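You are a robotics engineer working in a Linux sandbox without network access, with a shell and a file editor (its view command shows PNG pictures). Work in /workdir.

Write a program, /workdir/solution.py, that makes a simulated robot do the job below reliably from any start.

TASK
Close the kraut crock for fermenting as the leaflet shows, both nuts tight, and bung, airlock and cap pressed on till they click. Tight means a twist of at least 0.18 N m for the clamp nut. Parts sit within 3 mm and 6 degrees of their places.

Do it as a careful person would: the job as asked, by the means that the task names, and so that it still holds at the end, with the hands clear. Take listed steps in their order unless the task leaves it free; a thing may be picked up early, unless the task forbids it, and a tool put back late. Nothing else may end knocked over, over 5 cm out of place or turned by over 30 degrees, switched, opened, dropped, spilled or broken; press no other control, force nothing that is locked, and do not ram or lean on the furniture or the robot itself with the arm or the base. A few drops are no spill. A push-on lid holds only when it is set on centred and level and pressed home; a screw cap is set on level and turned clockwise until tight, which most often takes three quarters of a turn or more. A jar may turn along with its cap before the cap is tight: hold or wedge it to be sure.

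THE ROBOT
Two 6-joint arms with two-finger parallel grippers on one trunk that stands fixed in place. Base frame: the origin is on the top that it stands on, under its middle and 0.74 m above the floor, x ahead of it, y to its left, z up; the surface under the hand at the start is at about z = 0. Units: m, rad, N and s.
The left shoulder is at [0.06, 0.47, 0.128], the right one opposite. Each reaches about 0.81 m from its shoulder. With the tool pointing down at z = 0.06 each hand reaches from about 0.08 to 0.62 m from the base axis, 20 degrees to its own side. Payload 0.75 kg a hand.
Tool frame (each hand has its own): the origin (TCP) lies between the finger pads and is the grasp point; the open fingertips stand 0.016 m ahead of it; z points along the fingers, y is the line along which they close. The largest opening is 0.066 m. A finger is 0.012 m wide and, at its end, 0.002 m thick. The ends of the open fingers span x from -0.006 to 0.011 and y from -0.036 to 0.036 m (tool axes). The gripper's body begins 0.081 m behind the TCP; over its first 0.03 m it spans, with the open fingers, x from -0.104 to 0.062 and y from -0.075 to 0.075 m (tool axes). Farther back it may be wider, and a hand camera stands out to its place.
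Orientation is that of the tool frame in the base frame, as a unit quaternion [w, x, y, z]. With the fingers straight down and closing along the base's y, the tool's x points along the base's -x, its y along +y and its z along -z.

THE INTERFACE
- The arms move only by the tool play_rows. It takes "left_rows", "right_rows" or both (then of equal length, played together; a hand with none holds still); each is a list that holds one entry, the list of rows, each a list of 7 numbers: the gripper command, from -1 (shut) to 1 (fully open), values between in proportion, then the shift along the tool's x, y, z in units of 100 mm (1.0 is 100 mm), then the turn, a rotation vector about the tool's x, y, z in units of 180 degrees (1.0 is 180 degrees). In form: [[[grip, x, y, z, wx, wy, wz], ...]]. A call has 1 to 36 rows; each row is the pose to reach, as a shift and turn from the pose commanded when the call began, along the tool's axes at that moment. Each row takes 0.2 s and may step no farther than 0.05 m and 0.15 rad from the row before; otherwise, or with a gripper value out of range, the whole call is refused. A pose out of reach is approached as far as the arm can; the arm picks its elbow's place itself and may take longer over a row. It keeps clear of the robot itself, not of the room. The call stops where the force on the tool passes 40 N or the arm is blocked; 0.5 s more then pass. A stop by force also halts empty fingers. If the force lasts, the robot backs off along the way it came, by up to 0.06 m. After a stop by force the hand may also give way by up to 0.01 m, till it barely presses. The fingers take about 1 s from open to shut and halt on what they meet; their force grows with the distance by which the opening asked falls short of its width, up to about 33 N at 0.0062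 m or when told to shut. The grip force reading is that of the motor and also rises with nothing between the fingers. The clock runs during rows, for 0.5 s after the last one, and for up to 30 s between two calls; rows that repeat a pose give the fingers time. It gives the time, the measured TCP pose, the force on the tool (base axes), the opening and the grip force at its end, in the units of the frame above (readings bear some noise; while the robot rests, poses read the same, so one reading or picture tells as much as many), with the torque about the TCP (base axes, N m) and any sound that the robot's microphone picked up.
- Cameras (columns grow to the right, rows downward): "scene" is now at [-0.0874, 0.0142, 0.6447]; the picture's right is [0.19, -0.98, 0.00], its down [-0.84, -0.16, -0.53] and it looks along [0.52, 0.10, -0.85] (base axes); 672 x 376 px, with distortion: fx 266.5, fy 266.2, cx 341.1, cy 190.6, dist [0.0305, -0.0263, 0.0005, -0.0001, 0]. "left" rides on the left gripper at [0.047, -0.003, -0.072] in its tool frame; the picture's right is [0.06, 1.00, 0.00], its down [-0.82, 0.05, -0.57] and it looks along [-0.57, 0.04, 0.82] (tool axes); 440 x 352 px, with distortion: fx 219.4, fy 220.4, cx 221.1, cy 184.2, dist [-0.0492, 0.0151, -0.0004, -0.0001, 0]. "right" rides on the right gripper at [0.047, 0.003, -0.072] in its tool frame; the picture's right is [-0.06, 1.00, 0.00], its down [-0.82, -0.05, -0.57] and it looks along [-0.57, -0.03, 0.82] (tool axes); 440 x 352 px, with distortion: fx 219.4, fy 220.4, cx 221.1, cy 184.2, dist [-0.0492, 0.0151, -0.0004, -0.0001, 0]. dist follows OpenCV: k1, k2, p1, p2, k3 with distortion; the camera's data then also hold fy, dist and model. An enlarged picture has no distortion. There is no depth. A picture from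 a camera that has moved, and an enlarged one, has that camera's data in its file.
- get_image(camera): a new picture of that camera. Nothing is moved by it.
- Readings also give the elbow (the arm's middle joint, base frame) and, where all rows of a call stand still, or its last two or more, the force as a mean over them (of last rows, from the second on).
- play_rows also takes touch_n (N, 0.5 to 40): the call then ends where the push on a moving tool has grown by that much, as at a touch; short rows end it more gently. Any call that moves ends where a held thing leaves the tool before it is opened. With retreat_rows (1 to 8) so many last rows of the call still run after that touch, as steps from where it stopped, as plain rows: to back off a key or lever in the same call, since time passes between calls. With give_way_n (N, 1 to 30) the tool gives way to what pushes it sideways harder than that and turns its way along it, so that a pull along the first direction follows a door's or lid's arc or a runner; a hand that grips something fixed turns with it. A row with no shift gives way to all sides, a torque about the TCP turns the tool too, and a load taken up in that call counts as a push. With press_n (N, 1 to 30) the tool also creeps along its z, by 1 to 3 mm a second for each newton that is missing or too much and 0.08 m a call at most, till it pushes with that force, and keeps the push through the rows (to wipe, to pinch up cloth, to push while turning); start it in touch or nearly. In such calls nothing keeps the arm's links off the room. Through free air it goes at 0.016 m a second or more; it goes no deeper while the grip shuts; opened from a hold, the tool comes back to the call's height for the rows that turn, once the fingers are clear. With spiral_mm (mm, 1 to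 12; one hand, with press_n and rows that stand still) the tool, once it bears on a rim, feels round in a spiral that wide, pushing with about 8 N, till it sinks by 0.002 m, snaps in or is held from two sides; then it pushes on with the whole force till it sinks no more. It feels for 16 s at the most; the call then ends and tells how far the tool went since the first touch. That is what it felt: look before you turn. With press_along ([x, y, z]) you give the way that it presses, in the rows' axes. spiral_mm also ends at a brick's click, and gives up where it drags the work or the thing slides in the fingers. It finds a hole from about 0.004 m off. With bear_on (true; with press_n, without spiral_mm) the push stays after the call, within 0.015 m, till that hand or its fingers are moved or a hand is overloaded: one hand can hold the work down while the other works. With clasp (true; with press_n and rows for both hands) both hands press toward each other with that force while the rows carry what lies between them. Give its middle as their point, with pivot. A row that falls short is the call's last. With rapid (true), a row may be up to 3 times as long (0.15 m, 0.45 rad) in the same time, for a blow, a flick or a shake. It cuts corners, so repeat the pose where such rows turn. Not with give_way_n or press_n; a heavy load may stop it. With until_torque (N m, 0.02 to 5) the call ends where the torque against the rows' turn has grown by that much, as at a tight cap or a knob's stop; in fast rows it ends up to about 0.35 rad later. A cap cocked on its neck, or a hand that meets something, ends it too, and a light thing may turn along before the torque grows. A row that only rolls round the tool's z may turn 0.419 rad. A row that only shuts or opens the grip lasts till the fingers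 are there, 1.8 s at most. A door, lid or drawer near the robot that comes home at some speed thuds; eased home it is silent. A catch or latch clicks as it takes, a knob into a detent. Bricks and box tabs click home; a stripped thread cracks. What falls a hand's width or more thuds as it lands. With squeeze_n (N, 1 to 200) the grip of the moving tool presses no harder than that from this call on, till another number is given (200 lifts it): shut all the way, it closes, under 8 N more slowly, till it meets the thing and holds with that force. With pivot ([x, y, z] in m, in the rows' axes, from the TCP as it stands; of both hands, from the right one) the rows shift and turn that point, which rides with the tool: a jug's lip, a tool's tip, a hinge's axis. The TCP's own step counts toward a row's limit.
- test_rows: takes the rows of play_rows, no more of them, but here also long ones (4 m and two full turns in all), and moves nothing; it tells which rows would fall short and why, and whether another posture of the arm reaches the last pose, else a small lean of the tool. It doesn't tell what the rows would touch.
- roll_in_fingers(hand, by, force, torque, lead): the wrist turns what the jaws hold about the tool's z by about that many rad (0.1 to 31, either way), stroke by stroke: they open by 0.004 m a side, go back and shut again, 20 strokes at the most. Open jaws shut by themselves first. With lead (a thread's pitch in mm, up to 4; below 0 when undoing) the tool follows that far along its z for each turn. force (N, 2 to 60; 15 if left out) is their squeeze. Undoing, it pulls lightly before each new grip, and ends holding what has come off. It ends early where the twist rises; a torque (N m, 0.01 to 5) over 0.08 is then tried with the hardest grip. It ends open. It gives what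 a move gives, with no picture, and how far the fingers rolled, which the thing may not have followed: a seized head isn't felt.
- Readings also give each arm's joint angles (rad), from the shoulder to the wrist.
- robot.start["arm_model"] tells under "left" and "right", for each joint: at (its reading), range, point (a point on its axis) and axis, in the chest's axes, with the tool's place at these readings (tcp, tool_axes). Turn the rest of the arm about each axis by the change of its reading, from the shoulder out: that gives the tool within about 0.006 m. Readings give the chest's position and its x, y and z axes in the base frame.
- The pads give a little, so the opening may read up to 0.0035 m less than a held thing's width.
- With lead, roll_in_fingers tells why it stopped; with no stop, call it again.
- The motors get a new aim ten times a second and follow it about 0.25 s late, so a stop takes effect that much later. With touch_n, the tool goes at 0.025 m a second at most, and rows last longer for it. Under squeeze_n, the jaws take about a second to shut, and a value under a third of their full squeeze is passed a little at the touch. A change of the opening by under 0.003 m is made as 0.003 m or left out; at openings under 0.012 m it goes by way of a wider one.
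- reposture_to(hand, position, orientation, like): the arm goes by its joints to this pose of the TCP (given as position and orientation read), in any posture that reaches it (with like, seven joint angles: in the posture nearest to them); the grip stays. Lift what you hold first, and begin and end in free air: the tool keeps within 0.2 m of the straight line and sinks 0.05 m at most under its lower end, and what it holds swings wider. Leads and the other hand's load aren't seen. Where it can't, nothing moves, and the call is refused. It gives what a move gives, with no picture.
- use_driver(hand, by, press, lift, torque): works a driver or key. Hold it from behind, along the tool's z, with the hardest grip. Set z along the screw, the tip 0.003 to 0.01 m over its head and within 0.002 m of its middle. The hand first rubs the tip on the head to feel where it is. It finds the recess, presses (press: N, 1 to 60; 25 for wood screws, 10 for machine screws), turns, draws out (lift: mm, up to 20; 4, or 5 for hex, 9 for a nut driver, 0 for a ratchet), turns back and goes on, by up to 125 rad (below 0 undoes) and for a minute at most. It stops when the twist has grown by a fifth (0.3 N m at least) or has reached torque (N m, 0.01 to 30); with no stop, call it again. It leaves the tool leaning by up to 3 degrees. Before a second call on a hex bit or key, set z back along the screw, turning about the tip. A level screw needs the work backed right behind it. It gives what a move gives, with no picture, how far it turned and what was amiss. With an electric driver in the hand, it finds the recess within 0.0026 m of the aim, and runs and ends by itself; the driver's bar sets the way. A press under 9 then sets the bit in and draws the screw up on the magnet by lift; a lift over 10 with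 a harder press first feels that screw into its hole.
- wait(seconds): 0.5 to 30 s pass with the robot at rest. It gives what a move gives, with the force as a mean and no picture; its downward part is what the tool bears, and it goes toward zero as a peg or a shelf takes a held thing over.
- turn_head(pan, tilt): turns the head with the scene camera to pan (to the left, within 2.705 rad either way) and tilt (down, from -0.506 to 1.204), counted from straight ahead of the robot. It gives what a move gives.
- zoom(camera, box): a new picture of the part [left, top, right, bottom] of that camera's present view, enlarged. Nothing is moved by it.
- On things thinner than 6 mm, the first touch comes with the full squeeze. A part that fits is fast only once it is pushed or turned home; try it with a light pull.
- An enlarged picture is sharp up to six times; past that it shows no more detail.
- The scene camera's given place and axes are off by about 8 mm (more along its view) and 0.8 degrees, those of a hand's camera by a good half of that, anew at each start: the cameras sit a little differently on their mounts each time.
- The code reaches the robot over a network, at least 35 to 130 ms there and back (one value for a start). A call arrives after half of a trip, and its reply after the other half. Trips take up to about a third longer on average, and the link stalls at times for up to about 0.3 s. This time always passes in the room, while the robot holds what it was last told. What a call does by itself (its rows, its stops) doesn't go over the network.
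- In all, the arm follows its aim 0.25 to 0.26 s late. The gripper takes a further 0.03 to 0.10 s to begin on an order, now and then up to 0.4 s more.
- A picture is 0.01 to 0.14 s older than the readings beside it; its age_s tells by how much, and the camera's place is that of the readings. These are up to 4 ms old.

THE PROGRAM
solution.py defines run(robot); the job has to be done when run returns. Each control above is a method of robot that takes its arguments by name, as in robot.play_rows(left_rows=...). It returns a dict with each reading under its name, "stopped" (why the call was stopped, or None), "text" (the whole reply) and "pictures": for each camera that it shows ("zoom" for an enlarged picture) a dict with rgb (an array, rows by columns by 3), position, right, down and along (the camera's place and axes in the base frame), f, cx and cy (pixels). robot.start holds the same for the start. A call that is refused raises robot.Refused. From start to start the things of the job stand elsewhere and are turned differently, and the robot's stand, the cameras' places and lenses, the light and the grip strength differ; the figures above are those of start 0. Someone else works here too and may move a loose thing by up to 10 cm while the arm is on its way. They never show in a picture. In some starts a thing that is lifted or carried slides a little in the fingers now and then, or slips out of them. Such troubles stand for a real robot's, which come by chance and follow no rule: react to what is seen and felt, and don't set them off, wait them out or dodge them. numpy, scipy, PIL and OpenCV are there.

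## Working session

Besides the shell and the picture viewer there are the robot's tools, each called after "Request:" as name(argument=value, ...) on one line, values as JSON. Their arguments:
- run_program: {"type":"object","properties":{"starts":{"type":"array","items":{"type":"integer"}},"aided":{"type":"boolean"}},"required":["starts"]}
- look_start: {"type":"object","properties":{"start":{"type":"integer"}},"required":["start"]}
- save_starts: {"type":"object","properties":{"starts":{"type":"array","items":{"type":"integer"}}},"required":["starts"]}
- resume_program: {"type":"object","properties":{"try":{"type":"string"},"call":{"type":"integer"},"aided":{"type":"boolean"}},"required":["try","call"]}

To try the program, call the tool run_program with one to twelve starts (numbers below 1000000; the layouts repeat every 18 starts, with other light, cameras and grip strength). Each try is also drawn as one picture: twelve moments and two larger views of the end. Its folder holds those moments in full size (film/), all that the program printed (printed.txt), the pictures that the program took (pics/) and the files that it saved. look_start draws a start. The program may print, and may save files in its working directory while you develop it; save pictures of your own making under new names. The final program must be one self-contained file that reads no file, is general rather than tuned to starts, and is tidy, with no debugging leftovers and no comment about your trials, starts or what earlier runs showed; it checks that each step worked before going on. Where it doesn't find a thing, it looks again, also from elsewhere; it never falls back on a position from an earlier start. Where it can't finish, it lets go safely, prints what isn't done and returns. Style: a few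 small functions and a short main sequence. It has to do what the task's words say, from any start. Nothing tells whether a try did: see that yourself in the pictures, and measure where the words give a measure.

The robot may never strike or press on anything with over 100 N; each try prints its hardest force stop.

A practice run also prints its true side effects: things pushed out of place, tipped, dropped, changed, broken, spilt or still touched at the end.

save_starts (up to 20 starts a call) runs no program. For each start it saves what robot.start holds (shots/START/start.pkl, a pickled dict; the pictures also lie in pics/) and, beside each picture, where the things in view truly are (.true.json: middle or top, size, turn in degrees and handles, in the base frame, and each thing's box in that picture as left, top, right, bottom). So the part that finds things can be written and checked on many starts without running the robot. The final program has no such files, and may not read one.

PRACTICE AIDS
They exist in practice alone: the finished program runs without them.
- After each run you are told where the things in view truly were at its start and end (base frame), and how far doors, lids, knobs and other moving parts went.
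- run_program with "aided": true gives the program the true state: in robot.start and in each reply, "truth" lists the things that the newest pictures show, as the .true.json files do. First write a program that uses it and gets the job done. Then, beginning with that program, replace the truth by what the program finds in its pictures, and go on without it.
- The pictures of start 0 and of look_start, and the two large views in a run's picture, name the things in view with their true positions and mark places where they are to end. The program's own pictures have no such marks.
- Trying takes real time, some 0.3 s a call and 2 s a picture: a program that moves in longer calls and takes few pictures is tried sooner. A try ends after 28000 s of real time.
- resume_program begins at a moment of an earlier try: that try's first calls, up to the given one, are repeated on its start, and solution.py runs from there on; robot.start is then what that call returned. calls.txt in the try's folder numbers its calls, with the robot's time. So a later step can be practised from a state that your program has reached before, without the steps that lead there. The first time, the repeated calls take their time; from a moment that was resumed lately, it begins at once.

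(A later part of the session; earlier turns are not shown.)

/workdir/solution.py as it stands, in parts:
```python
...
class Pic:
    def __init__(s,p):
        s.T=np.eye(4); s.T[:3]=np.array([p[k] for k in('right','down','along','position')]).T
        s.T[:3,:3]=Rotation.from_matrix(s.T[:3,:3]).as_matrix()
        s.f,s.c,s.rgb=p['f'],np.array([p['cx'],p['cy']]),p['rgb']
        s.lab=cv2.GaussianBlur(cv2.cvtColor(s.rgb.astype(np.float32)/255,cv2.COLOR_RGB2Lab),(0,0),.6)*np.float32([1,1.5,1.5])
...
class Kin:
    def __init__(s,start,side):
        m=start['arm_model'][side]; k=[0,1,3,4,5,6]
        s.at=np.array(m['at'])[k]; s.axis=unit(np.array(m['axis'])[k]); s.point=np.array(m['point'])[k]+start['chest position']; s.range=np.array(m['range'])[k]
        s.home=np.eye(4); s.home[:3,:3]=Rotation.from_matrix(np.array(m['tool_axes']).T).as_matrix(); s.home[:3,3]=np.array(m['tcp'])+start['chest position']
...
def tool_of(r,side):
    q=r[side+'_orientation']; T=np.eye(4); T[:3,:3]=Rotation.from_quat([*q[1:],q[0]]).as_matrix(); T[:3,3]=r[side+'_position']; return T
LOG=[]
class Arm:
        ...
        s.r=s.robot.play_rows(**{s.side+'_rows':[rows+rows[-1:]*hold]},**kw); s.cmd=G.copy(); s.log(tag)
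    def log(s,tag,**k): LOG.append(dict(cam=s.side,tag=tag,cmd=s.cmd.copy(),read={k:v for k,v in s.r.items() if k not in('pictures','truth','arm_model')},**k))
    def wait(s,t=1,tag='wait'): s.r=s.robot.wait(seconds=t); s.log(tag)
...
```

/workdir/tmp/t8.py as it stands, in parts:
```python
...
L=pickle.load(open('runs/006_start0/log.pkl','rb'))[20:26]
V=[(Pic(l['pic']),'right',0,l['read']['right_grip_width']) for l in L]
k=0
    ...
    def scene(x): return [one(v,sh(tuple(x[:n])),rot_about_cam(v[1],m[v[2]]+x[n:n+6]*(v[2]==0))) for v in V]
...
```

View /workdir/tmp/a.png

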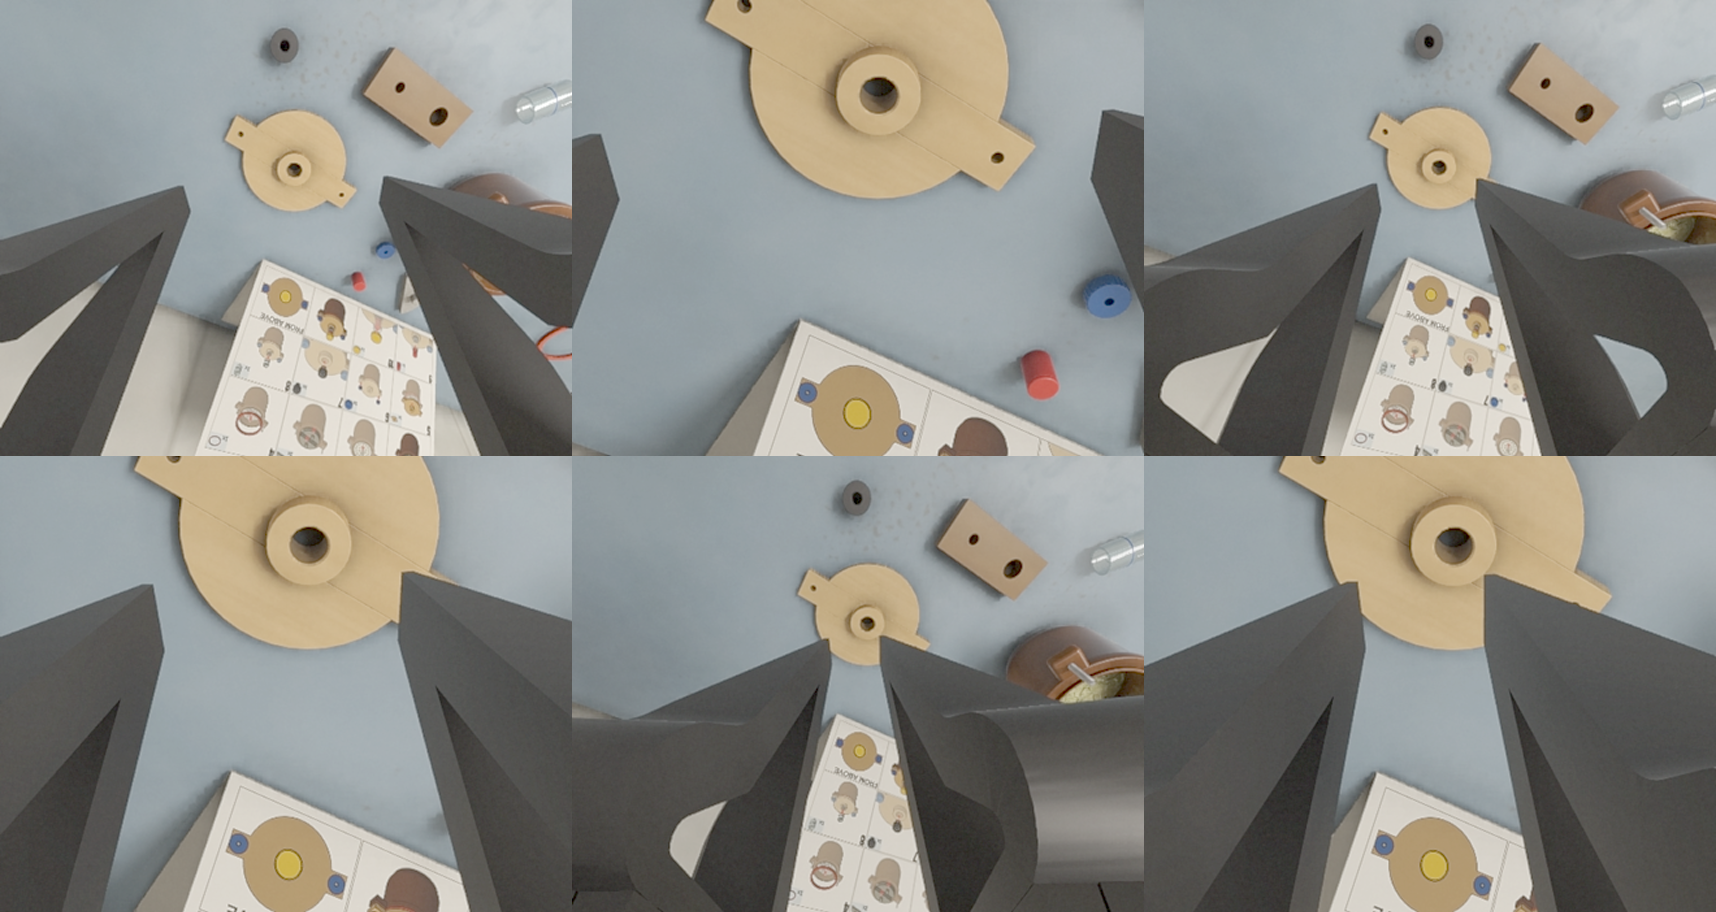

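```bash
mkdir -p /workdir/src && cd /workdir && cat > src/a_geometry.py <<'E'
"""Closes a kraut crock: grid, stones, seal, lid, nuts, bung, airlock cup, bell and cap.

Parts are found by colour and measured by fitting their outlines to the pictures. Each arm is
calibrated against them, and each part is lined up with its seat by sight before it goes down.
Poses are 4 x 4 matrices in the base frame; shapes are given in mm.
"""
import itertools
from dataclasses import dataclass, field

import cv2
import numpy as np
from scipy.optimize import least_squares
from scipy.spatial.transform import Rotation

MM = 0.001
DEG = np.pi / 180


class Trouble(Exception):
    """A step did not work out."""


# ---------------------------------------------------------------- poses

def frame(shift=(0, 0, 0), turn=(0, 0, 0)):
    shift, turn = np.broadcast_arrays(np.array(shift, float), np.array(turn, float))
    pose = np.tile(np.eye(4), (shift.size // 3, 1, 1))
    pose[:, :3, :3] = Rotation.from_rotvec(turn.reshape(-1, 3).copy()).as_matrix()
    pose[:, :3, 3] = shift.reshape(-1, 3)
    return pose.reshape(*shift.shape[:-1], 4, 4)


def spin(axis, angle):
    return frame(turn=np.multiply.outer(angle, np.eye(3)['xyz'.index(axis)]))


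def up(height):
    return frame(np.multiply.outer(height, (0, 0, 1)))


def nudge(x):
    return frame(x[..., :3], x[..., 3:6])


def nudge_about(point, x):
    return frame(point) @ nudge(x) @ frame(-point)


def twist(pose):
    turn = Rotation.from_matrix(pose[..., :3, :3].reshape(-1, 3, 3)).as_rotvec()
    return np.concatenate([pose[..., :3, 3], turn.reshape(*pose.shape[:-2], 3)], -1)


def inv(pose):
    return np.linalg.inv(pose)


def apply(pose, points):
    return points @ pose[:3, :3].T + pose[:3, 3]


def norm(v):
    return np.linalg.norm(v, axis=-1)


def unit(v):
    return v / np.maximum(norm(v), 1e-12)[..., None]


def spread(shift, turn):
    """Six standard deviations, from mm and degrees."""
    return np.r_[np.ones(3) * shift * MM, np.ones(3) * turn * DEG]


def tilt(pose):
    return np.arccos(np.clip(pose[..., 2, 2], -1, 1))


E
cat > src/b_shapes.py <<'E'
# ---------------------------------------------------------------- shapes

def divide(points, step, scale=1):
    points = np.array(points, float)
    runs = [np.linspace(a, b, max(1, int(norm((b - a) * scale) / step + 0.99)), endpoint=False)
            for a, b in zip(points, points[1:])]
    return np.vstack(runs + [points[-1:]])


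def lathe(profile, at=(0, 0)):
    r, z = divide(profile, 6).T
    a = np.linspace(0, 2 * np.pi, 24 if r.max() < 5 else 56 if r.max() < 30 else 96, endpoint=False)
    return np.dstack([at[0] + np.outer(r, np.cos(a)), at[1] + np.outer(r, np.sin(a)), np.outer(z, a * 0 + 1)])


def loft(low, high, step=5):
    """A solid between two outlines of (x, y, z) corners."""
    corners = np.hstack([low, high])
    ring = divide([*corners, corners[0]], step * 1.4)[:-1]
    low, high = ring[:, :3], ring[:, 3:]
    levels = [low * 0 + low.mean(0), low, high, high * 0 + high.mean(0)]
    runs = [np.linspace(a, b, int(norm(b - a).mean() / step) + 1, endpoint=False) for a, b in zip(levels, levels[1:])]
    return np.vstack(runs + [levels[-1:]])


def prism(outline, z0, z1, step=5):
    return loft(*[[(x, y, z) for x, y in outline] for z in (z0, z1)], step)


def oblong(x0, x1, y0, y1, z):
    return np.array([(x0, y0, z), (x1, y0, z), (x1, y1, z), (x0, y1, z)], float)


def block(x0, x1, y, z0, z1, step=5):
    return loft(oblong(x0, x1, -y, y, z0), oblong(x0, x1, -y, y, z1), step)


def arc(radius, chord):
    a = np.linspace(np.arcsin(chord / radius), np.pi - np.arcsin(chord / radius), 40)
    return radius * np.c_[np.cos(a), np.sin(a)]


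def bore(radius, z, x):
    return lathe([(radius + 0.4, z + 0.01), (radius, z), (radius, z - 4)], (x, 0))


class Shape:
    """A mesh of quads, with the edges that may show as outline or crease."""

    def __init__(self, *skins, creases=True):
        faces, edges = [], []
        for skin in skins:
            v = skin * MM
            w = np.roll(v, -1, 1)
            quads = np.stack([v[:-1], w[:-1], w[1:], v[1:]], 2)
            n = unit(np.cross(quads[:, :, 2] - quads[:, :, 0], quads[:, :, 3] - quads[:, :, 1]))
            faces.append(np.concatenate([quads, n[:, :, None]], 2).reshape(-1, 5, 3))
            edges.append(np.stack([v[1:-1], w[1:-1], n[:-1], n[1:]], 2).reshape(-1, 4, 3))
            edges.append(np.stack([v[:-1], v[1:], np.roll(n, 1, 1), n], 2).reshape(-1, 4, 3))
        faces, edges = np.vstack(faces), np.vstack(edges)
        edges = edges[(edges[:, 2] * edges[:, 3]).sum(1) < 0.99999]
        self.quads, self.normals = faces[:, :4], faces[:, 4]
        self.points, self.along, self.sides = edges[:, :2].mean(1), edges[:, 1] - edges[:, 0], edges[:, 2:]
        self.sharp = ((edges[:, 2] * edges[:, 3]).sum(1) < 0.3) & creases
        corners = faces[:, 0]
        self.cloud = corners[np.unique(np.round(corners / 0.005), axis=0, return_index=True)[1]]
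        self.middle = (corners.min(0) + corners.max(0)) / 2
        self.radius = norm(corners - self.middle).max()


STUD = 80
SHAPES = {
    'crock': Shape(
        lathe([(55, 0), (62, 16), (62, 92), (60, 102), (65.5, 107), (66.5, 110), (66.5, 115.8), (65.6, 117.9),
               (63.5, 118.8), (56, 118.8), (56, 123.4), (53.3, 123.4), (53.3, 76), (0, 76)]),
        block(60, 94, 14, 105, 115), block(-94, -60, 14, 105, 115),
        *[lathe([(3, 115), (3, 148.4), (2.4, 149), (0, 149)], (x, 0)) for x in (STUD, -STUD)]),
    'holder': Shape(block(-60, 60, 25, 0, 24), bore(10.5, 24, -30), bore(5.4, 24, 30)),
    'leaflet': Shape(loft(*[[(x, -96, 0), (x, 96, 0), (x, 96, 265)] for x in (-210, 210)], 14)),
    'grid': Shape(lathe([(0, 0), (51, 0), (51, 3.8), (7, 3.8), (7, 36), (6.4, 37.4), (5, 38), (0, 38)])),
    'stone': Shape(prism(arc(50, 9), 0, 16), lathe([(7.4, 16), (7.4, 29), (6.8, 30.4), (5.4, 31), (0, 31)], (0, 28.2))),
    'seal': Shape(lathe([(57.4, 4), (57.4, 0), (66, 0), (66, 7.7), (57.4, 7.7), (57.4, 4)])),
    'lid': Shape(prism([(94, 17), *arc(69, 17), (-94, 17), (-94, -17), *-arc(69, 17), (94, -17)], 0, 11.7),
                 lathe([(22, 11.7), (22, 25.7), (10, 25.7), (10, 11.7)]), bore(3.5, 11.7, STUD), bore(3.5, 11.7, -STUD)),
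    'nut': Shape(lathe([(3.1, 5), (3.1, 0), (13.9, 0), (13.9, 14.8), (3.1, 14.8), (3.1, 10)])),
    'bung': Shape(lathe([(0, 0), (8.2, 0), (9.5, 12.7), (15, 12.7), (15, 22.2), (14.2, 23), (5, 23), (5, 18)])),
    'cup': Shape(lathe([(0, 0), (3.8, 0), (4.76, 2), (4.76, 19.5), (15.3, 19.5), (16.3, 20.5), (16.3, 59), (13.8, 59),
                        (13.8, 22)])),
    'bell': Shape(lathe([(0, 0), (10.7, 0), (10.7, 28.3), (9.7, 29.3), (0, 29.3)])),
    'cap': Shape(lathe([(0, 0), (20, 0), (20, 10), (19, 11), (0, 11)])),
}


def finger(back):
    """The finger on the +y side, from its tip to `back` along the tool's z."""
    tip = np.array([(-1.75, 0, 16), (8.16, 0, 16), (8.16, 1.6, 16), (-1.75, 1.6, 16)])
    knuckle = np.array([(-11, 1.6, -20), (14, 1.6, -20), (15.5, 17, -20), (-6, 12, -20)])
    skin = loft(tip + (knuckle - tip) * (16 - back) / 36, tip, 2 if back > -30 else 8)
    return [Shape(s, creases=False) for s in (skin, skin[:, ::-1] * (1, -1, 1))]


FINGER_TIPS, FINGERS = finger(-20), finger(-60)


def fingers(shapes, tool, opening):
    return [(shape, tool @ frame((0, side * opening / 2, 0))) for shape, side in zip(shapes, (1, -1))]


E
cat > src/c_vision.py <<'E'
# ---------------------------------------------------------------- fitting shapes to pictures

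def camera_pose(shot):
    axes = Rotation.from_matrix(np.array([shot['right'], shot['down'], shot['along']]).T)
    return frame(shot['position'], axes.as_rotvec())


class Picture:
    def __init__(self, shot, pose):
        self.pose, self.rgb = pose, shot['rgb']
        self.f, self.centre = shot['f'], np.array([shot['cx'], shot['cy']])
        self.size = np.array(self.rgb.shape[1::-1])
        lab = cv2.cvtColor(self.rgb.astype(np.float32) / 255, cv2.COLOR_RGB2Lab)
        self.lab = cv2.GaussianBlur(lab, (0, 0), 0.6) * np.float32([1, 1.5, 1.5])
        self.screen = np.full(self.rgb.shape[:2], 9, np.float32)

    def pixels(self, pose, points):
        seen = apply(inv(self.pose) @ pose, points)
        return self.centre + self.f * seen[..., :2] / np.maximum(seen[..., 2:], 0.005), seen[..., 2]

    def on_level(self, pixels, height):
        rays = np.concatenate([(pixels - self.centre) / self.f, np.ones_like(pixels[..., :1])], -1) @ self.pose[:3, :3].T
        return self.pose[:3, 3] + rays * (height - self.pose[2, 3]) / np.minimum(rays[..., 2:], -0.01)

    def depths(self, bodies):
        """Depth map of (shape, pose) pairs."""
        depth, outlines, ranges = np.full_like(self.screen, 9), [np.zeros((0, 4, 2))], [[]]
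        for shape, pose in bodies:
            eye = (inv(pose) @ self.pose)[:3, 3]
            uv, z = self.pixels(pose, shape.quads[(shape.normals * (eye - shape.quads[:, 0])).sum(1) > 0])
            shown = (z.min(1) > 0.005) & (uv.max(1) > 0).all(1) & (uv.min(1) < self.size).all(1)
            outlines.append(uv[shown])
            ranges.append(z[shown].mean(1))
        outlines, ranges = np.rint(np.vstack(outlines) * 8).astype(np.int32), np.concatenate(ranges)
        for i in np.argsort(-ranges):
            cv2.fillConvexPoly(depth, outlines[i], ranges[i], 8, 3)
        return depth

    def hide_behind(self, bodies, margin=4):
        self.screen = np.minimum(self.screen, cv2.erode(self.depths(bodies), np.ones((2 * margin + 1,) * 2)))

    def visible(self, shape, pose, depth):
        """Indices of the shape's edges that should show."""
        front = (shape.sides * ((inv(pose) @ self.pose)[:3, 3] - shape.points)[:, None]).sum(2) > 0
        uv, z = self.pixels(pose, shape.points)
        edge = (front[:, 0] != front[:, 1]) | (shape.sharp & front.all(1))
        i = np.flatnonzero(edge & (z > 0.01) & (uv > 4).all(1) & (uv < self.size - 5).all(1))
        u, v = np.rint(uv[i]).astype(int).T
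        return i[z[i] < np.minimum(cv2.dilate(depth, np.ones((3, 3))), self.screen)[v, u] + 0.004]

    def edges(self, shape, pose, i):
        uv = self.pixels(pose, shape.points[i])[0]
        return uv, unit(self.pixels(pose, shape.points[i] + shape.along[i] / 10)[0] - uv)

    def match(self, shape, pose, i, reach):
        """For each edge: the best step in the picture within reach pixels, its normal and its weight."""
        uv, along = self.edges(shape, pose, i)
        across, offsets = along[:, ::-1] * (1, -1), np.arange(-2 * reach - 3, 2 * reach + 4) / 2
        profile = sum(sample(self.lab, (uv + k * along)[:, None] + offsets[:, None] * across[:, None])
                      for k in (-1.5, 0, 1.5)) / 3
        steps = norm(profile[:, 2:] - profile[:, :-2])
        a, b, c, offsets = steps[:, :-2], steps[:, 1:-1], steps[:, 2:], offsets[2:-2]
        peaks = b * (b > a) * (b >= c)
        best = np.arange(len(i)), np.argmax(peaks * np.exp(-(offsets / reach) ** 2), 1)
        offset = offsets[best[1]] + np.clip((a - c) / np.minimum(a - 2 * b + c, -1e-6), -1, 1)[best] / 4
        return uv + offset[:, None] * across, across, peaks[best] ** 2 / (peaks[best] ** 2 + 25)


def sample(image, uv):
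    return cv2.remap(image, uv.astype(np.float32), None, cv2.INTER_LINEAR, borderMode=cv2.BORDER_REPLICATE)


@dataclass
class Fit:
    x: np.ndarray
    covariance: np.ndarray
    matched: np.ndarray
    expected: np.ndarray

    def quality(self, bodies=slice(None)):
        """Share of the visible edges that were found."""
        return self.matched[bodies].sum() / max(self.expected[bodies].sum(), 30)


def fit(pictures, scene, sigma, reaches=(8, 5, 3, 2, 2), start=None):
    """Finds the x (prior: 0 +- sigma) for which scene(x), one list of (shape, pose) a picture, fits best."""
    x = np.zeros(len(sigma)) if start is None else start
    for reach in reaches:
        found = []
        for picture, bodies in zip(pictures, scene(x)):
            depth = picture.depths(bodies)
            for shape, pose in bodies:
                i = picture.visible(shape, pose, depth)
                matches = picture.match(shape, pose, i, reach) if len(i) else (np.zeros((0, 2)),) * 2 + ([],)
                found.append((picture, i, *matches))

        def misfit(y):
            return np.concatenate([((picture.pixels(pose, shape.points[i])[0] - uv) * across).sum(1)
                                   for (shape, pose), (picture, i, uv, across, _)
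                                   in zip(itertools.chain(*scene(y)), found)])

        strength, before = np.concatenate([f[4] for f in found]), misfit(x)
        slopes = np.stack([(misfit(x + step / 1000) - before) * 1000 for step in np.diag(sigma)], 1)
        after = before
        for scale in np.maximum(0.35, reach / 3 * 0.75 ** np.arange(8)):
            weight = strength / (1 + (after / scale) ** 2) ** 2 / (1 + scale ** 2)
            covariance = inv(slopes.T @ (weight[:, None] * slopes) + np.eye(len(x)))
            step = -covariance @ (slopes.T @ (weight * before) + x / sigma)
            after = before + slopes @ step
        x = x + step * sigma
    expected = np.array([len(f[1]) for f in found])
    hits = np.split((abs(after) < 1) & (strength > 0.2), np.cumsum(expected)[:-1])
    return Fit(x, covariance * np.outer(sigma, sigma), np.array([h.sum() for h in hits]), expected)


E
cat > src/e_arm.py <<'E'
# ---------------------------------------------------------------- the arms

STICTION = np.array([2.5, 18, 6, 4, 6, 4]) / 1000
DITHER = np.array([5, 0, 12, 8, 12, 8]) / 1000
WIDEST = 0.066


def pointing(position, yaw=0.0, lean=0.0, toward=None):
    """Tool pose that points down, leaning so that the fingers point toward an azimuth."""
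    toward = yaw if toward is None else toward
    return frame(position) @ spin('z', toward) @ spin('y', -lean) @ spin('z', yaw - toward) @ spin('y', np.pi)


class Arm:
    """Joint angles q are those read by the motors; poses are true ones, as far as calibrated."""

    def __init__(self, robot, side):
        self.robot, self.side, self.sign = robot, side, 1 if side == 'left' else -1
        model = robot.start['arm_model'][side]
        shoulder, elbow, wrist, tcp = np.array([*(model['point'][j] for j in (1, 3, 5)), model['tcp']])
        self.shoulder = shoulder + robot.start['chest position']
        self.upper, self.fore, self.hand = norm(elbow - shoulder), norm(wrist - elbow), norm(tcp - wrist)
        self.crook = np.arccos((elbow - shoulder)[2] / self.upper) - model['at'][1]
        self.low, self.high = np.array([[-1.32, -1.7, 0.5, -2.2, 0.3, -2.92], [1.32, 1.17, 2.95, 2.2, 2.12, 2.92]])
        self.errors, self.sightings = np.zeros(18), []
        self.read(robot.start)
        self.lens = Picture(robot.start['pictures'][side], None)
        self.mount = inv(self.forward(self.q)) @ camera_pose(robot.start['pictures'][side])
        self.aim, self.grip, self.load = self.q, 1.0, None

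    def forward(self, q):
        q = np.moveaxis(q, -1, 0)
        return (frame(self.shoulder) @ spin('z', q[0]) @ spin('y', q[1] + self.crook) @ up(self.upper)
                @ spin('y', q[2] - self.crook) @ up(self.fore)
                @ spin('z', q[3]) @ spin('y', q[4]) @ spin('z', q[5]) @ up(self.hand))

    def inverse(self, pose):
        x, y, z = np.moveaxis(pose[..., :3, 3] - self.hand * pose[..., :3, 2] - self.shoulder, -1, 0)
        cosine = (x * x + y * y + z * z - self.upper ** 2 - self.fore ** 2) / (2 * self.upper * self.fore)
        swing, bend = np.arctan2(y, x), np.arccos(np.clip(cosine, -1, 1))
        lift = np.arctan2(np.hypot(x, y), z) - np.arctan2(self.fore * np.sin(bend), self.upper + self.fore * np.cos(bend))
        r = spin('y', -lift - bend) @ spin('z', -swing) @ pose
        return np.stack([swing, lift - self.crook, bend + self.crook, np.arctan2(r[..., 1, 2], r[..., 0, 2]),
                         tilt(r), np.arctan2(r[..., 2, 1], -r[..., 2, 0])], -1)

    def tool_at(self, q, errors=None):
        errors = self.errors if errors is None else errors
        return nudge(errors[6:12]) @ self.forward(q + errors[:6])

    def camera_at(self, q, errors=None):
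        errors = self.errors if errors is None else errors
        return self.tool_at(q, errors) @ nudge_about(self.mount[:3, 3], errors[12:]) @ self.mount

    def joints_for(self, pose):
        return self.inverse(inv(nudge(self.errors[6:12])) @ pose) - self.errors[:6]

    def slack(self, q):
        """How far the joints are inside their useful range."""
        return np.minimum(q - self.low, self.high - q).min(-1)

    @property
    def tool(self):
        return self.tool_at(self.q)

    def read(self, reply):
        w, x, y, z = reply[self.side + '_orientation']
        self.q = self.inverse(frame(reply[self.side + '_position'], Rotation.from_quat([x, y, z, w]).as_rotvec()))
        self.opening, self.reply = reply[self.side + '_grip_width'], reply

    def rows(self, path, start):
        steps = twist(inv(self.forward(start)) @ self.forward(np.array(path))) * np.repeat([10, 1 / np.pi], 3)
        return {self.side + '_rows': [[[self.grip, *step] for step in steps.tolist()]]}

    def play(self, path, **options):
        """Plays joint aims as rows. Tells whether they all ran."""
        for first in range(0, len(path), 20):
            piece = path[first:first + 20]
            self.read(self.robot.play_rows(**self.rows(piece, self.aim), **options))
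            self.aim = self.q if self.reply['stopped'] else piece[-1]
            if self.reply['stopped']:
                return False
        return True

    def between(self, waypoints, pace=1.0):
        """Joint aims through the waypoints, close enough to be rows."""
        path = []
        for a, b in zip(waypoints, waypoints[1:]):
            poses = self.forward(np.linspace(a, b, 9))
            steps = twist(inv(poses[:-1]) @ poses[1:])
            count = 8 * max(norm(steps[:, :3]).max() / 0.04, norm(steps[:, 3:]).max() / 0.13) / pace
            path += list(np.linspace(a, b, int(count) + 2)[1:])
        return path

    def shoot(self, box):
        reply = self.robot.zoom(camera=self.side, box=box)
        self.read(reply)
        picture = Picture(reply['pictures']['zoom'], self.camera_at(self.q))
        return picture


E
cat > build.py <<'E'
import sys,glob
src=''.join(open(f).read() for f in sorted(glob.glob('/workdir/src/[a-z]_*.py')))
open('/workdir/dev/lib.py','w').write(src)
open('/workdir/solution.py','w').write(src+''.join('\n\n'+open(f).read() for f in sys.argv[1:]))
E
cat > dev/x_collect.py <<'E'
import pickle
VIEWS=[(.28,.28,.25,0,.1,0),(.22,.12,.25,-1.0,.15,-.8),(.38,.12,.25,1.1,.3,.3),(.47,.03,.27,0,.65,0),(.30,.10,.24,2.4,.45,1.2),(.36,.16,.22,-2.3,.45,-1.3)]
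def run(robot):
    out=dict(start=robot.start,scene=[],hand=[],zoom=[],fing=[])
    arms=[Arm(robot,s) for s in('left','right')]
    park=lambda a:a.joints_for(pointing((.3,.47*a.sign,.25)))
    for a in arms: a.play(a.between([a.aim,park(a)]))
    robot.turn_head(pan=0,tilt=1.0)
    r=robot.get_image(camera='scene'); out['full']=r; truth=r['truth']
    for b in ([20,40,356,229],[316,40,652,229],[20,180,356,369],[316,180,652,369]): out['scene'].append(robot.zoom(camera='scene',box=b)['pictures']['zoom'])
    P=Picture(r['pictures']['scene'],camera_pose(r['pictures']['scene']))
    for t in truth:
        uv,z=P.pixels(np.eye(4),np.array(t['centre'])); h=max(31.5,P.f*max(t['size'])/2/z*1.2)
        c=np.clip(uv,(h*16/9,h),P.size-(h*16/9,h))
        out['zoom'].append((t,robot.zoom(camera='scene',box=[*map(float,c-(h*16/9,h)),*map(float,c+(h*16/9,h))])['pictures']['zoom']))
    for a in arms:
        for g in(0.,1.):
            a.grip=g; a.play([a.aim]); r=robot.zoom(camera=a.side,box=[0,0,440,352]); out['fing'].append((a.side,r))
        for x,y,z,yaw,lean,toward in VIEWS:
            p=np.array([x,y*a.sign,z]); az=np.arctan2(*(p-a.shoulder)[1::-1])
            q=a.joints_for(pointing(p,az-a.sign*yaw,lean,az-a.sign*toward))
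            ok=a.play(a.between([a.aim,q])+[q]*2); r=robot.zoom(camera=a.side,box=[0,0,440,352]); out['hand'].append((a.side,r))
            if not ok or a.slack(q)<0: print(a.side,x,y,ok,np.round(q,2))
        a.play(a.between([a.aim,park(a)]))
    pickle.dump(out,open('data.pkl','wb'))
E
python3 build.py dev/x_collect.py && python3 - <<'E'
import sys; sys.path[:0]=['/workdir','/workdir/dev']
from solution import *
import pickle
class R: start=pickle.load(open('/workdir/shots/0/start.pkl','rb'))
for s in('left','right'):
    a=Arm(R,s); print(a.q.round(3),R.start[s+'_joint angles'],a.upper,a.fore,a.hand,a.crook)
    for x,y,z,yaw,lean,toward in VIEWS:
        p=np.array([x,y*a.sign,z]); az=np.arctan2(*(p-a.shoulder)[1::-1])
        q=a.joints_for(pointing(p,az-a.sign*yaw,lean,az-a.sign*toward)); print(q.round(2),a.slack(q).round(2))
print({k:(len(s.quads),len(s.points),len(s.cloud)) for k,s in SHAPES.items()})
E
```

```text
[-8.750e-01  1.360e-01  1.312e+00 -1.000e-03  1.705e+00 -8.740e-01] [0.876, 0.136, 0.0, 1.311, 0.0, 1.707, 0.874] 0.30594564876788166 0.2999259075171733 0.19971544757479326 0.19607768202735343
[-0.71 -0.29  1.81 -0.    1.52 -0.  ] 0.6
[-1.2   0.02  1.48  0.11  1.54 -1.06] 0.12
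[-0.79  0.21  1.26 -0.1   1.39  1.15] 0.53
[-0.82  0.46  0.92 -0.    1.12  0.  ] 0.42
[-0.8   0.2   1.34 -0.44  1.52  2.6 ] 0.32
[-1.    0.2   1.41  0.45  1.51 -2.52] 0.32
[ 9.390e-01  5.130e-01  7.420e-01 -1.000e-03  1.898e+00  9.370e-01] [0.939, 0.515, 0.0, 0.74, 0.0, 1.901, 0.935] 0.30588695624364237 0.2999641478577065 0.19971725013127933 0.19601607337587224
[ 0.71 -0.29  1.81 -0.    1.53 -0.  ] 0.59
[ 1.2   0.02  1.48 -0.11  1.54  1.06] 0.12
[ 0.79  0.21  1.26  0.1   1.39 -1.15] 0.53
[ 0.82  0.46  0.91 -0.    1.12 -0.  ] 0.41
[ 0.8   0.2   1.34  0.44  1.52 -2.6 ] 0.32
[ 1.    0.2   1.41 -0.45  1.51  2.52] 0.32
{'crock': (5276, 4880, 3360), 'holder': (2024, 388, 782), 'leaflet': (2726, 209, 2541), 'grid': (2592, 1440, 745), 'stone': (1398, 726, 397), 'seal': (768, 768, 560), 'lid': (4372, 1076, 1643), 'nut': (504, 504, 127), 'bung': (672, 728, 153), 'cup': (1288, 1456, 309), 'bell': (560, 504, 113), 'cap': (616, 336, 169)}
```

Request:
run_program(starts=[19,21,22,23,26,29,30,31,32,34], aided=true)

```text
start 19: the program ran to its end; ended at 78 s after 60 calls; force stops 0; side effects: none; picture: runs/012_start19/film.png
truly, at the start (base frame, m): kraut crock middle [0.461, 0.095, 0.075], turned 88.0 degrees; pressing grid middle [0.232, 0.26, 0.019], turned 97.0 degrees; weight stone middle [0.35, 0.167, 0.016], turned -88.0 degrees; weight stone middle [0.422, 0.331, 0.016], turned 18.0 degrees; rubber seal middle [0.333, 0.573, 0.004], turned -20.0 degrees; crock lid middle [0.472, -0.156, 0.013], turned 90.0 degrees; airlock bell middle [0.345, -0.22, 0.015], turned -108.0 degrees; clamp nut middle [0.568, 0.203, 0.008], turned -91.0 degrees; clamp nut middle [0.153, 0.05, 0.008], turned 45.0 degrees; rubber bung middle [0.245, 0.108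, 0.012], turned 124.0 degrees; airlock cup middle [0.308, -0.149, 0.017], turned 40.0 degrees; dust cap middle [0.187, -0.159, 0.006], turned 2.0 degrees; airlock holder middle [0.285, -0.02, 0.012], turned -90.0 degrees; kraut crock leaflet middle [0.699, 0.153, 0.133], turned -91.0 degrees
truly, at the end (base frame, m): kraut crock middle [0.461, 0.095, 0.075], turned 88.0 degrees; pressing grid middle [0.232, 0.26, 0.019], turned 97.0 degrees; weight stone middle [0.35, 0.167, 0.016], turned -88.0 degrees; weight stone middle [0.422, 0.331, 0.016], turned 18.0 degrees; rubber seal middle [0.333, 0.573, 0.004], turned -20.0 degrees; crock lid middle [0.472, -0.156, 0.013], turned 90.0 degrees; airlock bell middle [0.345, -0.22, 0.015], turned -108.0 degrees; clamp nut middle [0.568, 0.203, 0.008], turned -91.0 degrees; clamp nut middle [0.153, 0.05, 0.008], turned 45.0 degrees; rubber bung middle [0.245, 0.108, 0.012], turned 124.0 degrees; airlock cup middle [0.308, -0.149, 0.017], turned 40.0 degrees; dust cap middle [0.187, -0.159, 0.006], turned 2.0 degrees

start 21: the program ran to its end; ended at 74 s after 61 calls; force stops 0; side effects: none; picture: runs/012_start21/film.png
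truly, at the start (base frame, m): kraut crock middle [0.403, 0.069, 0.075], turned -97.0 degrees; pressing grid middle [0.195, 0.205, 0.019], turned 172.0 degrees; weight stone middle [0.527, 0.113, 0.016], turned 83.0 degrees; weight stone middle [0.228, 0.357, 0.016], turned 69.0 degrees; rubber seal middle [0.476, 0.409, 0.004], turned -87.0 degrees; crock lid middle [0.434, -0.217, 0.013], turned 85.0 degrees; airlock bell middle [0.154, -0.252, 0.015], turned -23.0 degrees; clamp nut middle [0.088, -0.082, 0.008], turned -64.0 degrees; clamp nut middle [0.244, -0.011, 0.008], turned -121.0 degrees; rubber bung middle [0.248, -0.343, 0.012], turned 110.0 degrees; airlock cup middle [0.157, -0.074, 0.017], turned -136.0 degrees; dust cap middle [0.249, -0.227, 0.006], turned -59.0 degrees; airlock holder middle [0.285, -0.12, 0.012], turned -90.0 degrees; kraut crock leaflet middle [0.681, 0.006, 0.133], turned -92.0 degrees
truly, at the end (base frame, m): kraut crock middle [0.403, 0.069, 0.075], turned -97.0 degrees; pressing grid middle [0.195, 0.205, 0.019], turned 172.0 degrees; weight stone middle [0.527, 0.113, 0.016], turned 83.0 degrees; weight stone middle [0.228, 0.357, 0.016], turned 69.0 degrees; rubber seal middle [0.476, 0.409, 0.004], turned -87.0 degrees; crock lid middle [0.434, -0.217, 0.013], turned 85.0 degrees; airlock bell middle [0.154, -0.252, 0.015], turned -23.0 degrees; clamp nut middle [0.088, -0.082, 0.008], turned -64.0 degrees; clamp nut middle [0.244, -0.011, 0.008], turned -121.0 degrees; rubber bung middle [0.248, -0.343, 0.012], turned 110.0 degrees; airlock cup middle [0.157, -0.074, 0.017], turned -136.0 degrees; dust cap middle [0.249, -0.227, 0.006], turned -59.0 degrees; airlock holder middle [0.285, -0.12, 0.012], turned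 -90.0 degrees

start 22: the program ran to its end; ended at 72 s after 61 calls; force stops 0; side effects: none; picture: runs/012_start22/film.png
truly, at the start (base frame, m): kraut crock middle [0.329, 0.05, 0.075], turned 158.0 degrees; pressing grid middle [0.234, 0.246, 0.019], turned 35.0 degrees; weight stone middle [0.454, 0.256, 0.016], turned 120.0 degrees; weight stone middle [0.502, 0.06, 0.016], turned -87.0 degrees; rubber seal middle [0.273, 0.46, 0.004], turned 23.0 degrees; crock lid middle [0.431, -0.269, 0.013], turned -85.0 degrees; airlock bell middle [0.505, -0.039, 0.015], turned -140.0 degrees; clamp nut middle [0.126, -0.105, 0.008], turned -167.0 degrees; clamp nut middle [0.139, -0.169, 0.008], turned -48.0 degrees; rubber bung middle [0.403, -0.085, 0.012], turned -113.0 degrees; airlock cup middle [0.23, -0.425, 0.017], turned 87.0 degrees; dust cap middle [0.198, -0.296, 0.006], turned -91.0 degrees; airlock holder middle [0.235, -0.17, 0.012], turned -90.0 degrees; kraut crock leaflet middle [0.644, 0.0, 0.133], turned -90.0 degrees
truly, at the end (base frame, m): kraut crock middle [0.329, 0.05, 0.075], turned 158.0 degrees; pressing grid middle [0.234, 0.246, 0.019], turned 35.0 degrees; weight stone middle [0.454, 0.256, 0.016], turned 120.0 degrees; weight stone middle [0.502, 0.06, 0.016], turned -87.0 degrees; rubber seal middle [0.273, 0.46, 0.004], turned 23.0 degrees; crock lid middle [0.431, -0.269, 0.013], turned -85.0 degrees; airlock bell middle [0.505, -0.039, 0.015], turned -140.0 degrees; clamp nut middle [0.126, -0.105, 0.008], turned -167.0 degrees; clamp nut middle [0.139, -0.169, 0.008], turned -48.0 degrees; rubber bung middle [0.403, -0.085, 0.012], turned -113.0 degrees; airlock cup middle [0.23, -0.425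, 0.017], turned 87.0 degrees; dust cap middle [0.198, -0.296, 0.006], turned -91.0 degrees; airlock holder middle [0.235, -0.17, 0.012], turned -90.0 degrees

start 23: the program ran to its end; ended at 71 s after 61 calls; force stops 0; side effects: none; picture: runs/012_start23/film.png
truly, at the start (base frame, m): kraut crock middle [0.448, -0.029, 0.075], turned -152.0 degrees; pressing grid middle [0.196, 0.306, 0.019], turned -97.0 degrees; weight stone middle [0.247, 0.157, 0.016], turned 174.0 degrees; weight stone middle [0.511, 0.144, 0.016], turned -24.0 degrees; rubber seal middle [0.509, 0.304, 0.004], turned -89.0 degrees; crock lid middle [0.463, -0.34, 0.013], turned 81.0 degrees; airlock bell middle [0.23, -0.459, 0.015], turned -45.0 degrees; clamp nut middle [0.288, -0.129, 0.008], turned 90.0 degrees; clamp nut middle [0.274, -0.049, 0.008], turned -69.0 degrees; rubber bung middle [0.208, -0.235, 0.012], turned -151.0 degrees; airlock cup middle [0.363, -0.183, 0.017], turned 113.0 degrees; dust cap middle [0.142, -0.296, 0.006], turned 150.0 degrees; airlock holder middle [0.285, -0.22, 0.012], turned -90.0 degrees
truly, at the end (base frame, m): kraut crock middle [0.448, -0.029, 0.075], turned -152.0 degrees; pressing grid middle [0.196, 0.306, 0.019], turned -97.0 degrees; weight stone middle [0.247, 0.157, 0.016], turned 174.0 degrees; weight stone middle [0.511, 0.144, 0.016], turned -24.0 degrees; rubber seal middle [0.509, 0.304, 0.004], turned -89.0 degrees; crock lid middle [0.463, -0.34, 0.013], turned 81.0 degrees; airlock bell middle [0.23, -0.459, 0.015], turned -45.0 degrees; clamp nut middle [0.288, -0.129, 0.008], turned 90.0 degrees; clamp nut middle [0.274, -0.049, 0.008], turned -69.0 degrees; rubber bung middle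 [0.208, -0.235, 0.012], turned -151.0 degrees; airlock cup middle [0.363, -0.183, 0.017], turned 113.0 degrees; dust cap middle [0.142, -0.296, 0.006], turned 150.0 degrees; airlock holder middle [0.285, -0.22, 0.012], turned -90.0 degrees

start 26: the program ran to its end; ended at 72 s after 61 calls; force stops 0; side effects: none; picture: runs/012_start26/film.png
truly, at the start (base frame, m): kraut crock middle [0.403, -0.073, 0.075], turned -89.0 degrees; pressing grid middle [0.241, 0.071, 0.019], turned -167.0 degrees; weight stone middle [0.432, 0.102, 0.016], turned -75.0 degrees; weight stone middle [0.189, 0.222, 0.016], turned -89.0 degrees; rubber seal middle [0.401, 0.317, 0.004], turned 159.0 degrees; crock lid middle [0.442, -0.393, 0.013], turned -21.0 degrees; airlock bell middle [0.112, -0.185, 0.015], turned -163.0 degrees; clamp nut middle [0.169, -0.279, 0.008], turned 76.0 degrees; clamp nut middle [0.091, -0.28, 0.008], turned -70.0 degrees; rubber bung middle [0.233, -0.149, 0.012], turned -122.0 degrees; airlock cup middle [0.416, -0.221, 0.017], turned 17.0 degrees; dust cap middle [0.176, -0.391, 0.006], turned -115.0 degrees; airlock holder middle [0.235, -0.27, 0.012], turned -90.0 degrees; kraut crock leaflet middle [0.62, -0.038, 0.133], turned -92.0 degrees
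truly, at the end (base frame, m): kraut crock middle [0.403, -0.073, 0.075], turned -89.0 degrees; pressing grid middle [0.241, 0.071, 0.019], turned -167.0 degrees; weight stone middle [0.432, 0.102, 0.016], turned -75.0 degrees; weight stone middle [0.189, 0.222, 0.016], turned -89.0 degrees; rubber seal middle [0.401, 0.317, 0.004], turned 159.0 degrees; crock lid middle [0.442, -0.393, 0.013], turned -21.0 degrees; airlock bell middle [0.112, -0.185, 0.015], turned -163.0 degrees; clamp nut middle [0.169, -0.279, 0.008], turned 76.0 degrees; clamp nut middle [0.091, -0.28, 0.008], turned -70.0 degrees; rubber bung middle [0.233, -0.149, 0.012], turned -122.0 degrees; airlock cup middle [0.416, -0.221, 0.017], turned 17.0 degrees; dust cap middle [0.176, -0.391, 0.006], turned -115.0 degrees; airlock holder middle [0.235, -0.27, 0.012], turned -90.0 degrees

start 29: the program ran to its end; ended at 73 s after 61 calls; force stops 0; side effects: none; picture: runs/012_start29/film.png
truly, at the start (base frame, m): kraut crock middle [0.358, 0.087, 0.075], turned -86.0 degrees; pressing grid middle [0.499, 0.071, 0.019], turned -180.0 degrees; weight stone middle [0.506, 0.396, 0.016], turned 79.0 degrees; weight stone middle [0.526, 0.25, 0.016], turned 139.0 degrees; rubber seal middle [0.301, 0.437, 0.004], turned 153.0 degrees; crock lid middle [0.475, -0.26, 0.013], turned -9.0 degrees; airlock bell middle [0.202, -0.201, 0.015], turned 110.0 degrees; clamp nut middle [0.348, -0.056, 0.008], turned 121.0 degrees; clamp nut middle [0.244, 0.263, 0.008], turned 34.0 degrees; rubber bung middle [0.245, 0.118, 0.012], turned 169.0 degrees; airlock cup middle [0.193, -0.387, 0.017], turned 31.0 degrees; dust cap middle [0.093, -0.167, 0.006], turned 165.0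 degrees; airlock holder middle [0.285, -0.12, 0.012], turned -90.0 degrees
truly, at the end (base frame, m): kraut crock middle [0.358, 0.087, 0.075], turned -86.0 degrees; pressing grid middle [0.499, 0.071, 0.019], turned -180.0 degrees; weight stone middle [0.506, 0.396, 0.016], turned 79.0 degrees; weight stone middle [0.526, 0.25, 0.016], turned 139.0 degrees; rubber seal middle [0.301, 0.437, 0.004], turned 153.0 degrees; crock lid middle [0.475, -0.26, 0.013], turned -9.0 degrees; airlock bell middle [0.202, -0.201, 0.015], turned 110.0 degrees; clamp nut middle [0.348, -0.056, 0.008], turned 121.0 degrees; clamp nut middle [0.244, 0.263, 0.008], turned 34.0 degrees; rubber bung middle [0.245, 0.118, 0.012], turned 169.0 degrees; airlock cup middle [0.193, -0.387, 0.017], turned 31.0 degrees; dust cap middle [0.093, -0.167, 0.006], turned 165.0 degrees; airlock holder middle [0.285, -0.12, 0.012], turned -90.0 degrees

start 30: the program ran to its end; ended at 74 s after 60 calls; force stops 0; side effects: none; picture: runs/012_start30/film.png
truly, at the start (base frame, m): kraut crock middle [0.412, 0.138, 0.075], turned -11.0 degrees; pressing grid middle [0.083, 0.199, 0.019], turned -97.0 degrees; weight stone middle [0.49, 0.441, 0.016], turned 92.0 degrees; weight stone middle [0.347, 0.294, 0.016], turned -26.0 degrees; rubber seal middle [0.283, 0.512, 0.004], turned -49.0 degrees; crock lid middle [0.449, -0.096, 0.013], turned -85.0 degrees; airlock bell middle [0.213, 0.045, 0.015], turned -145.0 degrees; clamp nut middle [0.113, 0.055, 0.008], turned -85.0 degrees; clamp nut middle [0.229, 0.325, 0.008], turned 134.0 degrees; rubber bung middle [0.223, -0.246, 0.012], turned -101.0 degrees; airlock cup middle [0.228, -0.146, 0.017],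 turned 107.0 degrees; dust cap middle [0.331, -0.198, 0.006], turned 116.0 degrees; airlock holder middle [0.285, -0.02, 0.012], turned -90.0 degrees; kraut crock leaflet middle [0.663, 0.152, 0.133], turned -97.0 degrees
truly, at the end (base frame, m): kraut crock middle [0.412, 0.138, 0.075], turned -11.0 degrees; pressing grid middle [0.083, 0.199, 0.019], turned -97.0 degrees; weight stone middle [0.49, 0.441, 0.016], turned 92.0 degrees; weight stone middle [0.347, 0.294, 0.016], turned -26.0 degrees; rubber seal middle [0.283, 0.512, 0.004], turned -49.0 degrees; crock lid middle [0.449, -0.096, 0.013], turned -85.0 degrees; airlock bell middle [0.213, 0.045, 0.015], turned -145.0 degrees; clamp nut middle [0.113, 0.055, 0.008], turned -85.0 degrees; clamp nut middle [0.229, 0.325, 0.008], turned 134.0 degrees; rubber bung middle [0.223, -0.246, 0.012], turned -101.0 degrees; airlock cup middle [0.228, -0.146, 0.017], turned 107.0 degrees; dust cap middle [0.331, -0.198, 0.006], turned 116.0 degrees

start 31: the program ran to its end; ended at 74 s after 60 calls; force stops 0; side effects: none; picture: runs/012_start31/film.png
truly, at the start (base frame, m): kraut crock middle [0.398, 0.043, 0.075], turned -90.0 degrees; pressing grid middle [0.193, 0.149, 0.019], turned -138.0 degrees; weight stone middle [0.484, 0.233, 0.016], turned 121.0 degrees; weight stone middle [0.456, 0.367, 0.016], turned 156.0 degrees; rubber seal middle [0.268, 0.396, 0.004], turned -8.0 degrees; crock lid middle [0.446, -0.178, 0.013], turned 86.0 degrees; airlock bell middle [0.29, -0.281, 0.015], turned 18.0 degrees; clamp nut middle [0.095, -0.01, 0.008], turned -75.0 degrees; rubber bung middle [0.54, 0.059, 0.012], turned 168.0 degrees; airlock cup middle [0.153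, -0.155, 0.017], turned 8.0 degrees; dust cap middle [0.208, -0.325, 0.006], turned 140.0 degrees; airlock holder middle [0.285, -0.12, 0.012], turned -90.0 degrees; kraut crock leaflet middle [0.693, 0.006, 0.133], turned -91.0 degrees
truly, at the end (base frame, m): kraut crock middle [0.398, 0.043, 0.075], turned -90.0 degrees; pressing grid middle [0.193, 0.149, 0.019], turned -138.0 degrees; weight stone middle [0.484, 0.233, 0.016], turned 121.0 degrees; weight stone middle [0.456, 0.367, 0.016], turned 156.0 degrees; rubber seal middle [0.268, 0.396, 0.004], turned -8.0 degrees; crock lid middle [0.446, -0.178, 0.013], turned 86.0 degrees; airlock bell middle [0.29, -0.281, 0.015], turned 18.0 degrees; clamp nut middle [0.095, -0.01, 0.008], turned -75.0 degrees; rubber bung middle [0.54, 0.059, 0.012], turned 168.0 degrees; airlock cup middle [0.153, -0.155, 0.017], turned 8.0 degrees; dust cap middle [0.208, -0.325, 0.006], turned 140.0 degrees; airlock holder middle [0.285, -0.12, 0.012], turned -90.0 degrees

start 32: the program ran to its end; ended at 77 s after 61 calls; force stops 0; side effects: none; picture: runs/012_start32/film.png
truly, at the start (base frame, m): kraut crock middle [0.37, -0.04, 0.075], turned 20.0 degrees; pressing grid middle [0.092, 0.17, 0.019], turned -104.0 degrees; weight stone middle [0.289, 0.126, 0.016], turned -59.0 degrees; weight stone middle [0.432, 0.128, 0.016], turned -97.0 degrees; rubber seal middle [0.228, 0.386, 0.004], turned 71.0 degrees; crock lid middle [0.343, -0.31, 0.013], turned -108.0 degrees; airlock bell middle [-0.003, -0.298, 0.015], turned -44.0 degrees; clamp nut middle [0.202, 0.051, 0.008], turned -102.0 degrees; clamp nut middle [0.026, -0.248, 0.008], turned -35.0 degrees; rubber bung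 middle [0.16, -0.005, 0.012], turned 58.0 degrees; airlock cup middle [0.106, -0.19, 0.017], turned 179.0 degrees; dust cap middle [0.112, -0.325, 0.006], turned 119.0 degrees; airlock holder middle [0.185, -0.17, 0.012], turned -90.0 degrees; kraut crock leaflet middle [0.597, -0.018, 0.133], turned -90.0 degrees
truly, at the end (base frame, m): kraut crock middle [0.37, -0.04, 0.075], turned 20.0 degrees; pressing grid middle [0.092, 0.17, 0.019], turned -104.0 degrees; weight stone middle [0.289, 0.126, 0.016], turned -59.0 degrees; weight stone middle [0.432, 0.128, 0.016], turned -97.0 degrees; rubber seal middle [0.228, 0.386, 0.004], turned 71.0 degrees; crock lid middle [0.343, -0.31, 0.013], turned -108.0 degrees; airlock bell middle [-0.003, -0.298, 0.015], turned -44.0 degrees; clamp nut middle [0.202, 0.051, 0.008], turned -102.0 degrees; clamp nut middle [0.026, -0.248, 0.008], turned -35.0 degrees; rubber bung middle [0.16, -0.005, 0.012], turned 58.0 degrees; airlock cup middle [0.106, -0.19, 0.017], turned 179.0 degrees; dust cap middle [0.112, -0.325, 0.006], turned 119.0 degrees; airlock holder middle [0.185, -0.17, 0.012], turned -90.0 degrees

start 34: the program ran to its end; ended at 74 s after 61 calls; force stops 0; side effects: none; picture: runs/012_start34/film.png
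truly, at the start (base frame, m): kraut crock middle [0.379, -0.094, 0.075], turned -97.0 degrees; pressing grid middle [0.02, 0.155, 0.019], turned 22.0 degrees; weight stone middle [0.297, 0.088, 0.016], turned 149.0 degrees; weight stone middle [0.403, 0.272, 0.016], turned 161.0 degrees; rubber seal middle [0.207, 0.346, 0.004], turned 128.0 degrees; crock lid middle [0.308, -0.35, 0.013], turned -84.0 degrees; airlock bell middle [0.027, -0.227, 0.015], turned 44.0 degrees; clamp nut middle [0.389, 0.114, 0.008], turned -89.0 degrees; clamp nut middle [0.137, -0.105, 0.008], turned 127.0 degrees; rubber bung middle [0.135, -0.254, 0.012], turned 107.0 degrees; airlock cup middle [0.148, 0.004, 0.017], turned 100.0 degrees; dust cap middle [0.179, -0.395, 0.006], turned 153.0 degrees; airlock holder middle [0.185, -0.22, 0.012], turned -90.0 degrees; kraut crock leaflet middle [0.59, -0.023, 0.133], turned -91.0 degrees
truly, at the end (base frame, m): kraut crock middle [0.379, -0.094, 0.075], turned -97.0 degrees; pressing grid middle [0.02, 0.155, 0.019], turned 22.0 degrees; weight stone middle [0.297, 0.088, 0.016], turned 149.0 degrees; weight stone middle [0.403, 0.272, 0.016], turned 161.0 degrees; rubber seal middle [0.207, 0.346, 0.004], turned 128.0 degrees; crock lid middle [0.308, -0.35, 0.013], turned -84.0 degrees; airlock bell middle [0.027, -0.227, 0.015], turned 44.0 degrees; clamp nut middle [0.389, 0.114, 0.008], turned -89.0 degrees; clamp nut middle [0.137, -0.105, 0.008], turned 127.0 degrees; rubber bung middle [0.135, -0.254, 0.012], turned 107.0 degrees; airlock cup middle [0.148, 0.004, 0.017], turned 100.0 degrees; dust cap middle [0.179, -0.395, 0.006], turned 153.0 degrees; airlock holder middle [0.185, -0.22, 0.012], turned -90.0 degrees
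```

```bash
ls /workdir/runs
```

```text
002_start0
003_start0
004_start0
005_start0
006_start0
007_start0
008_start0
009_start0
010_start0
011_start0
012_start19
012_start21
012_start22
012_start23
012_start26
012_start29
012_start30
012_start31
012_start32
012_start34
```

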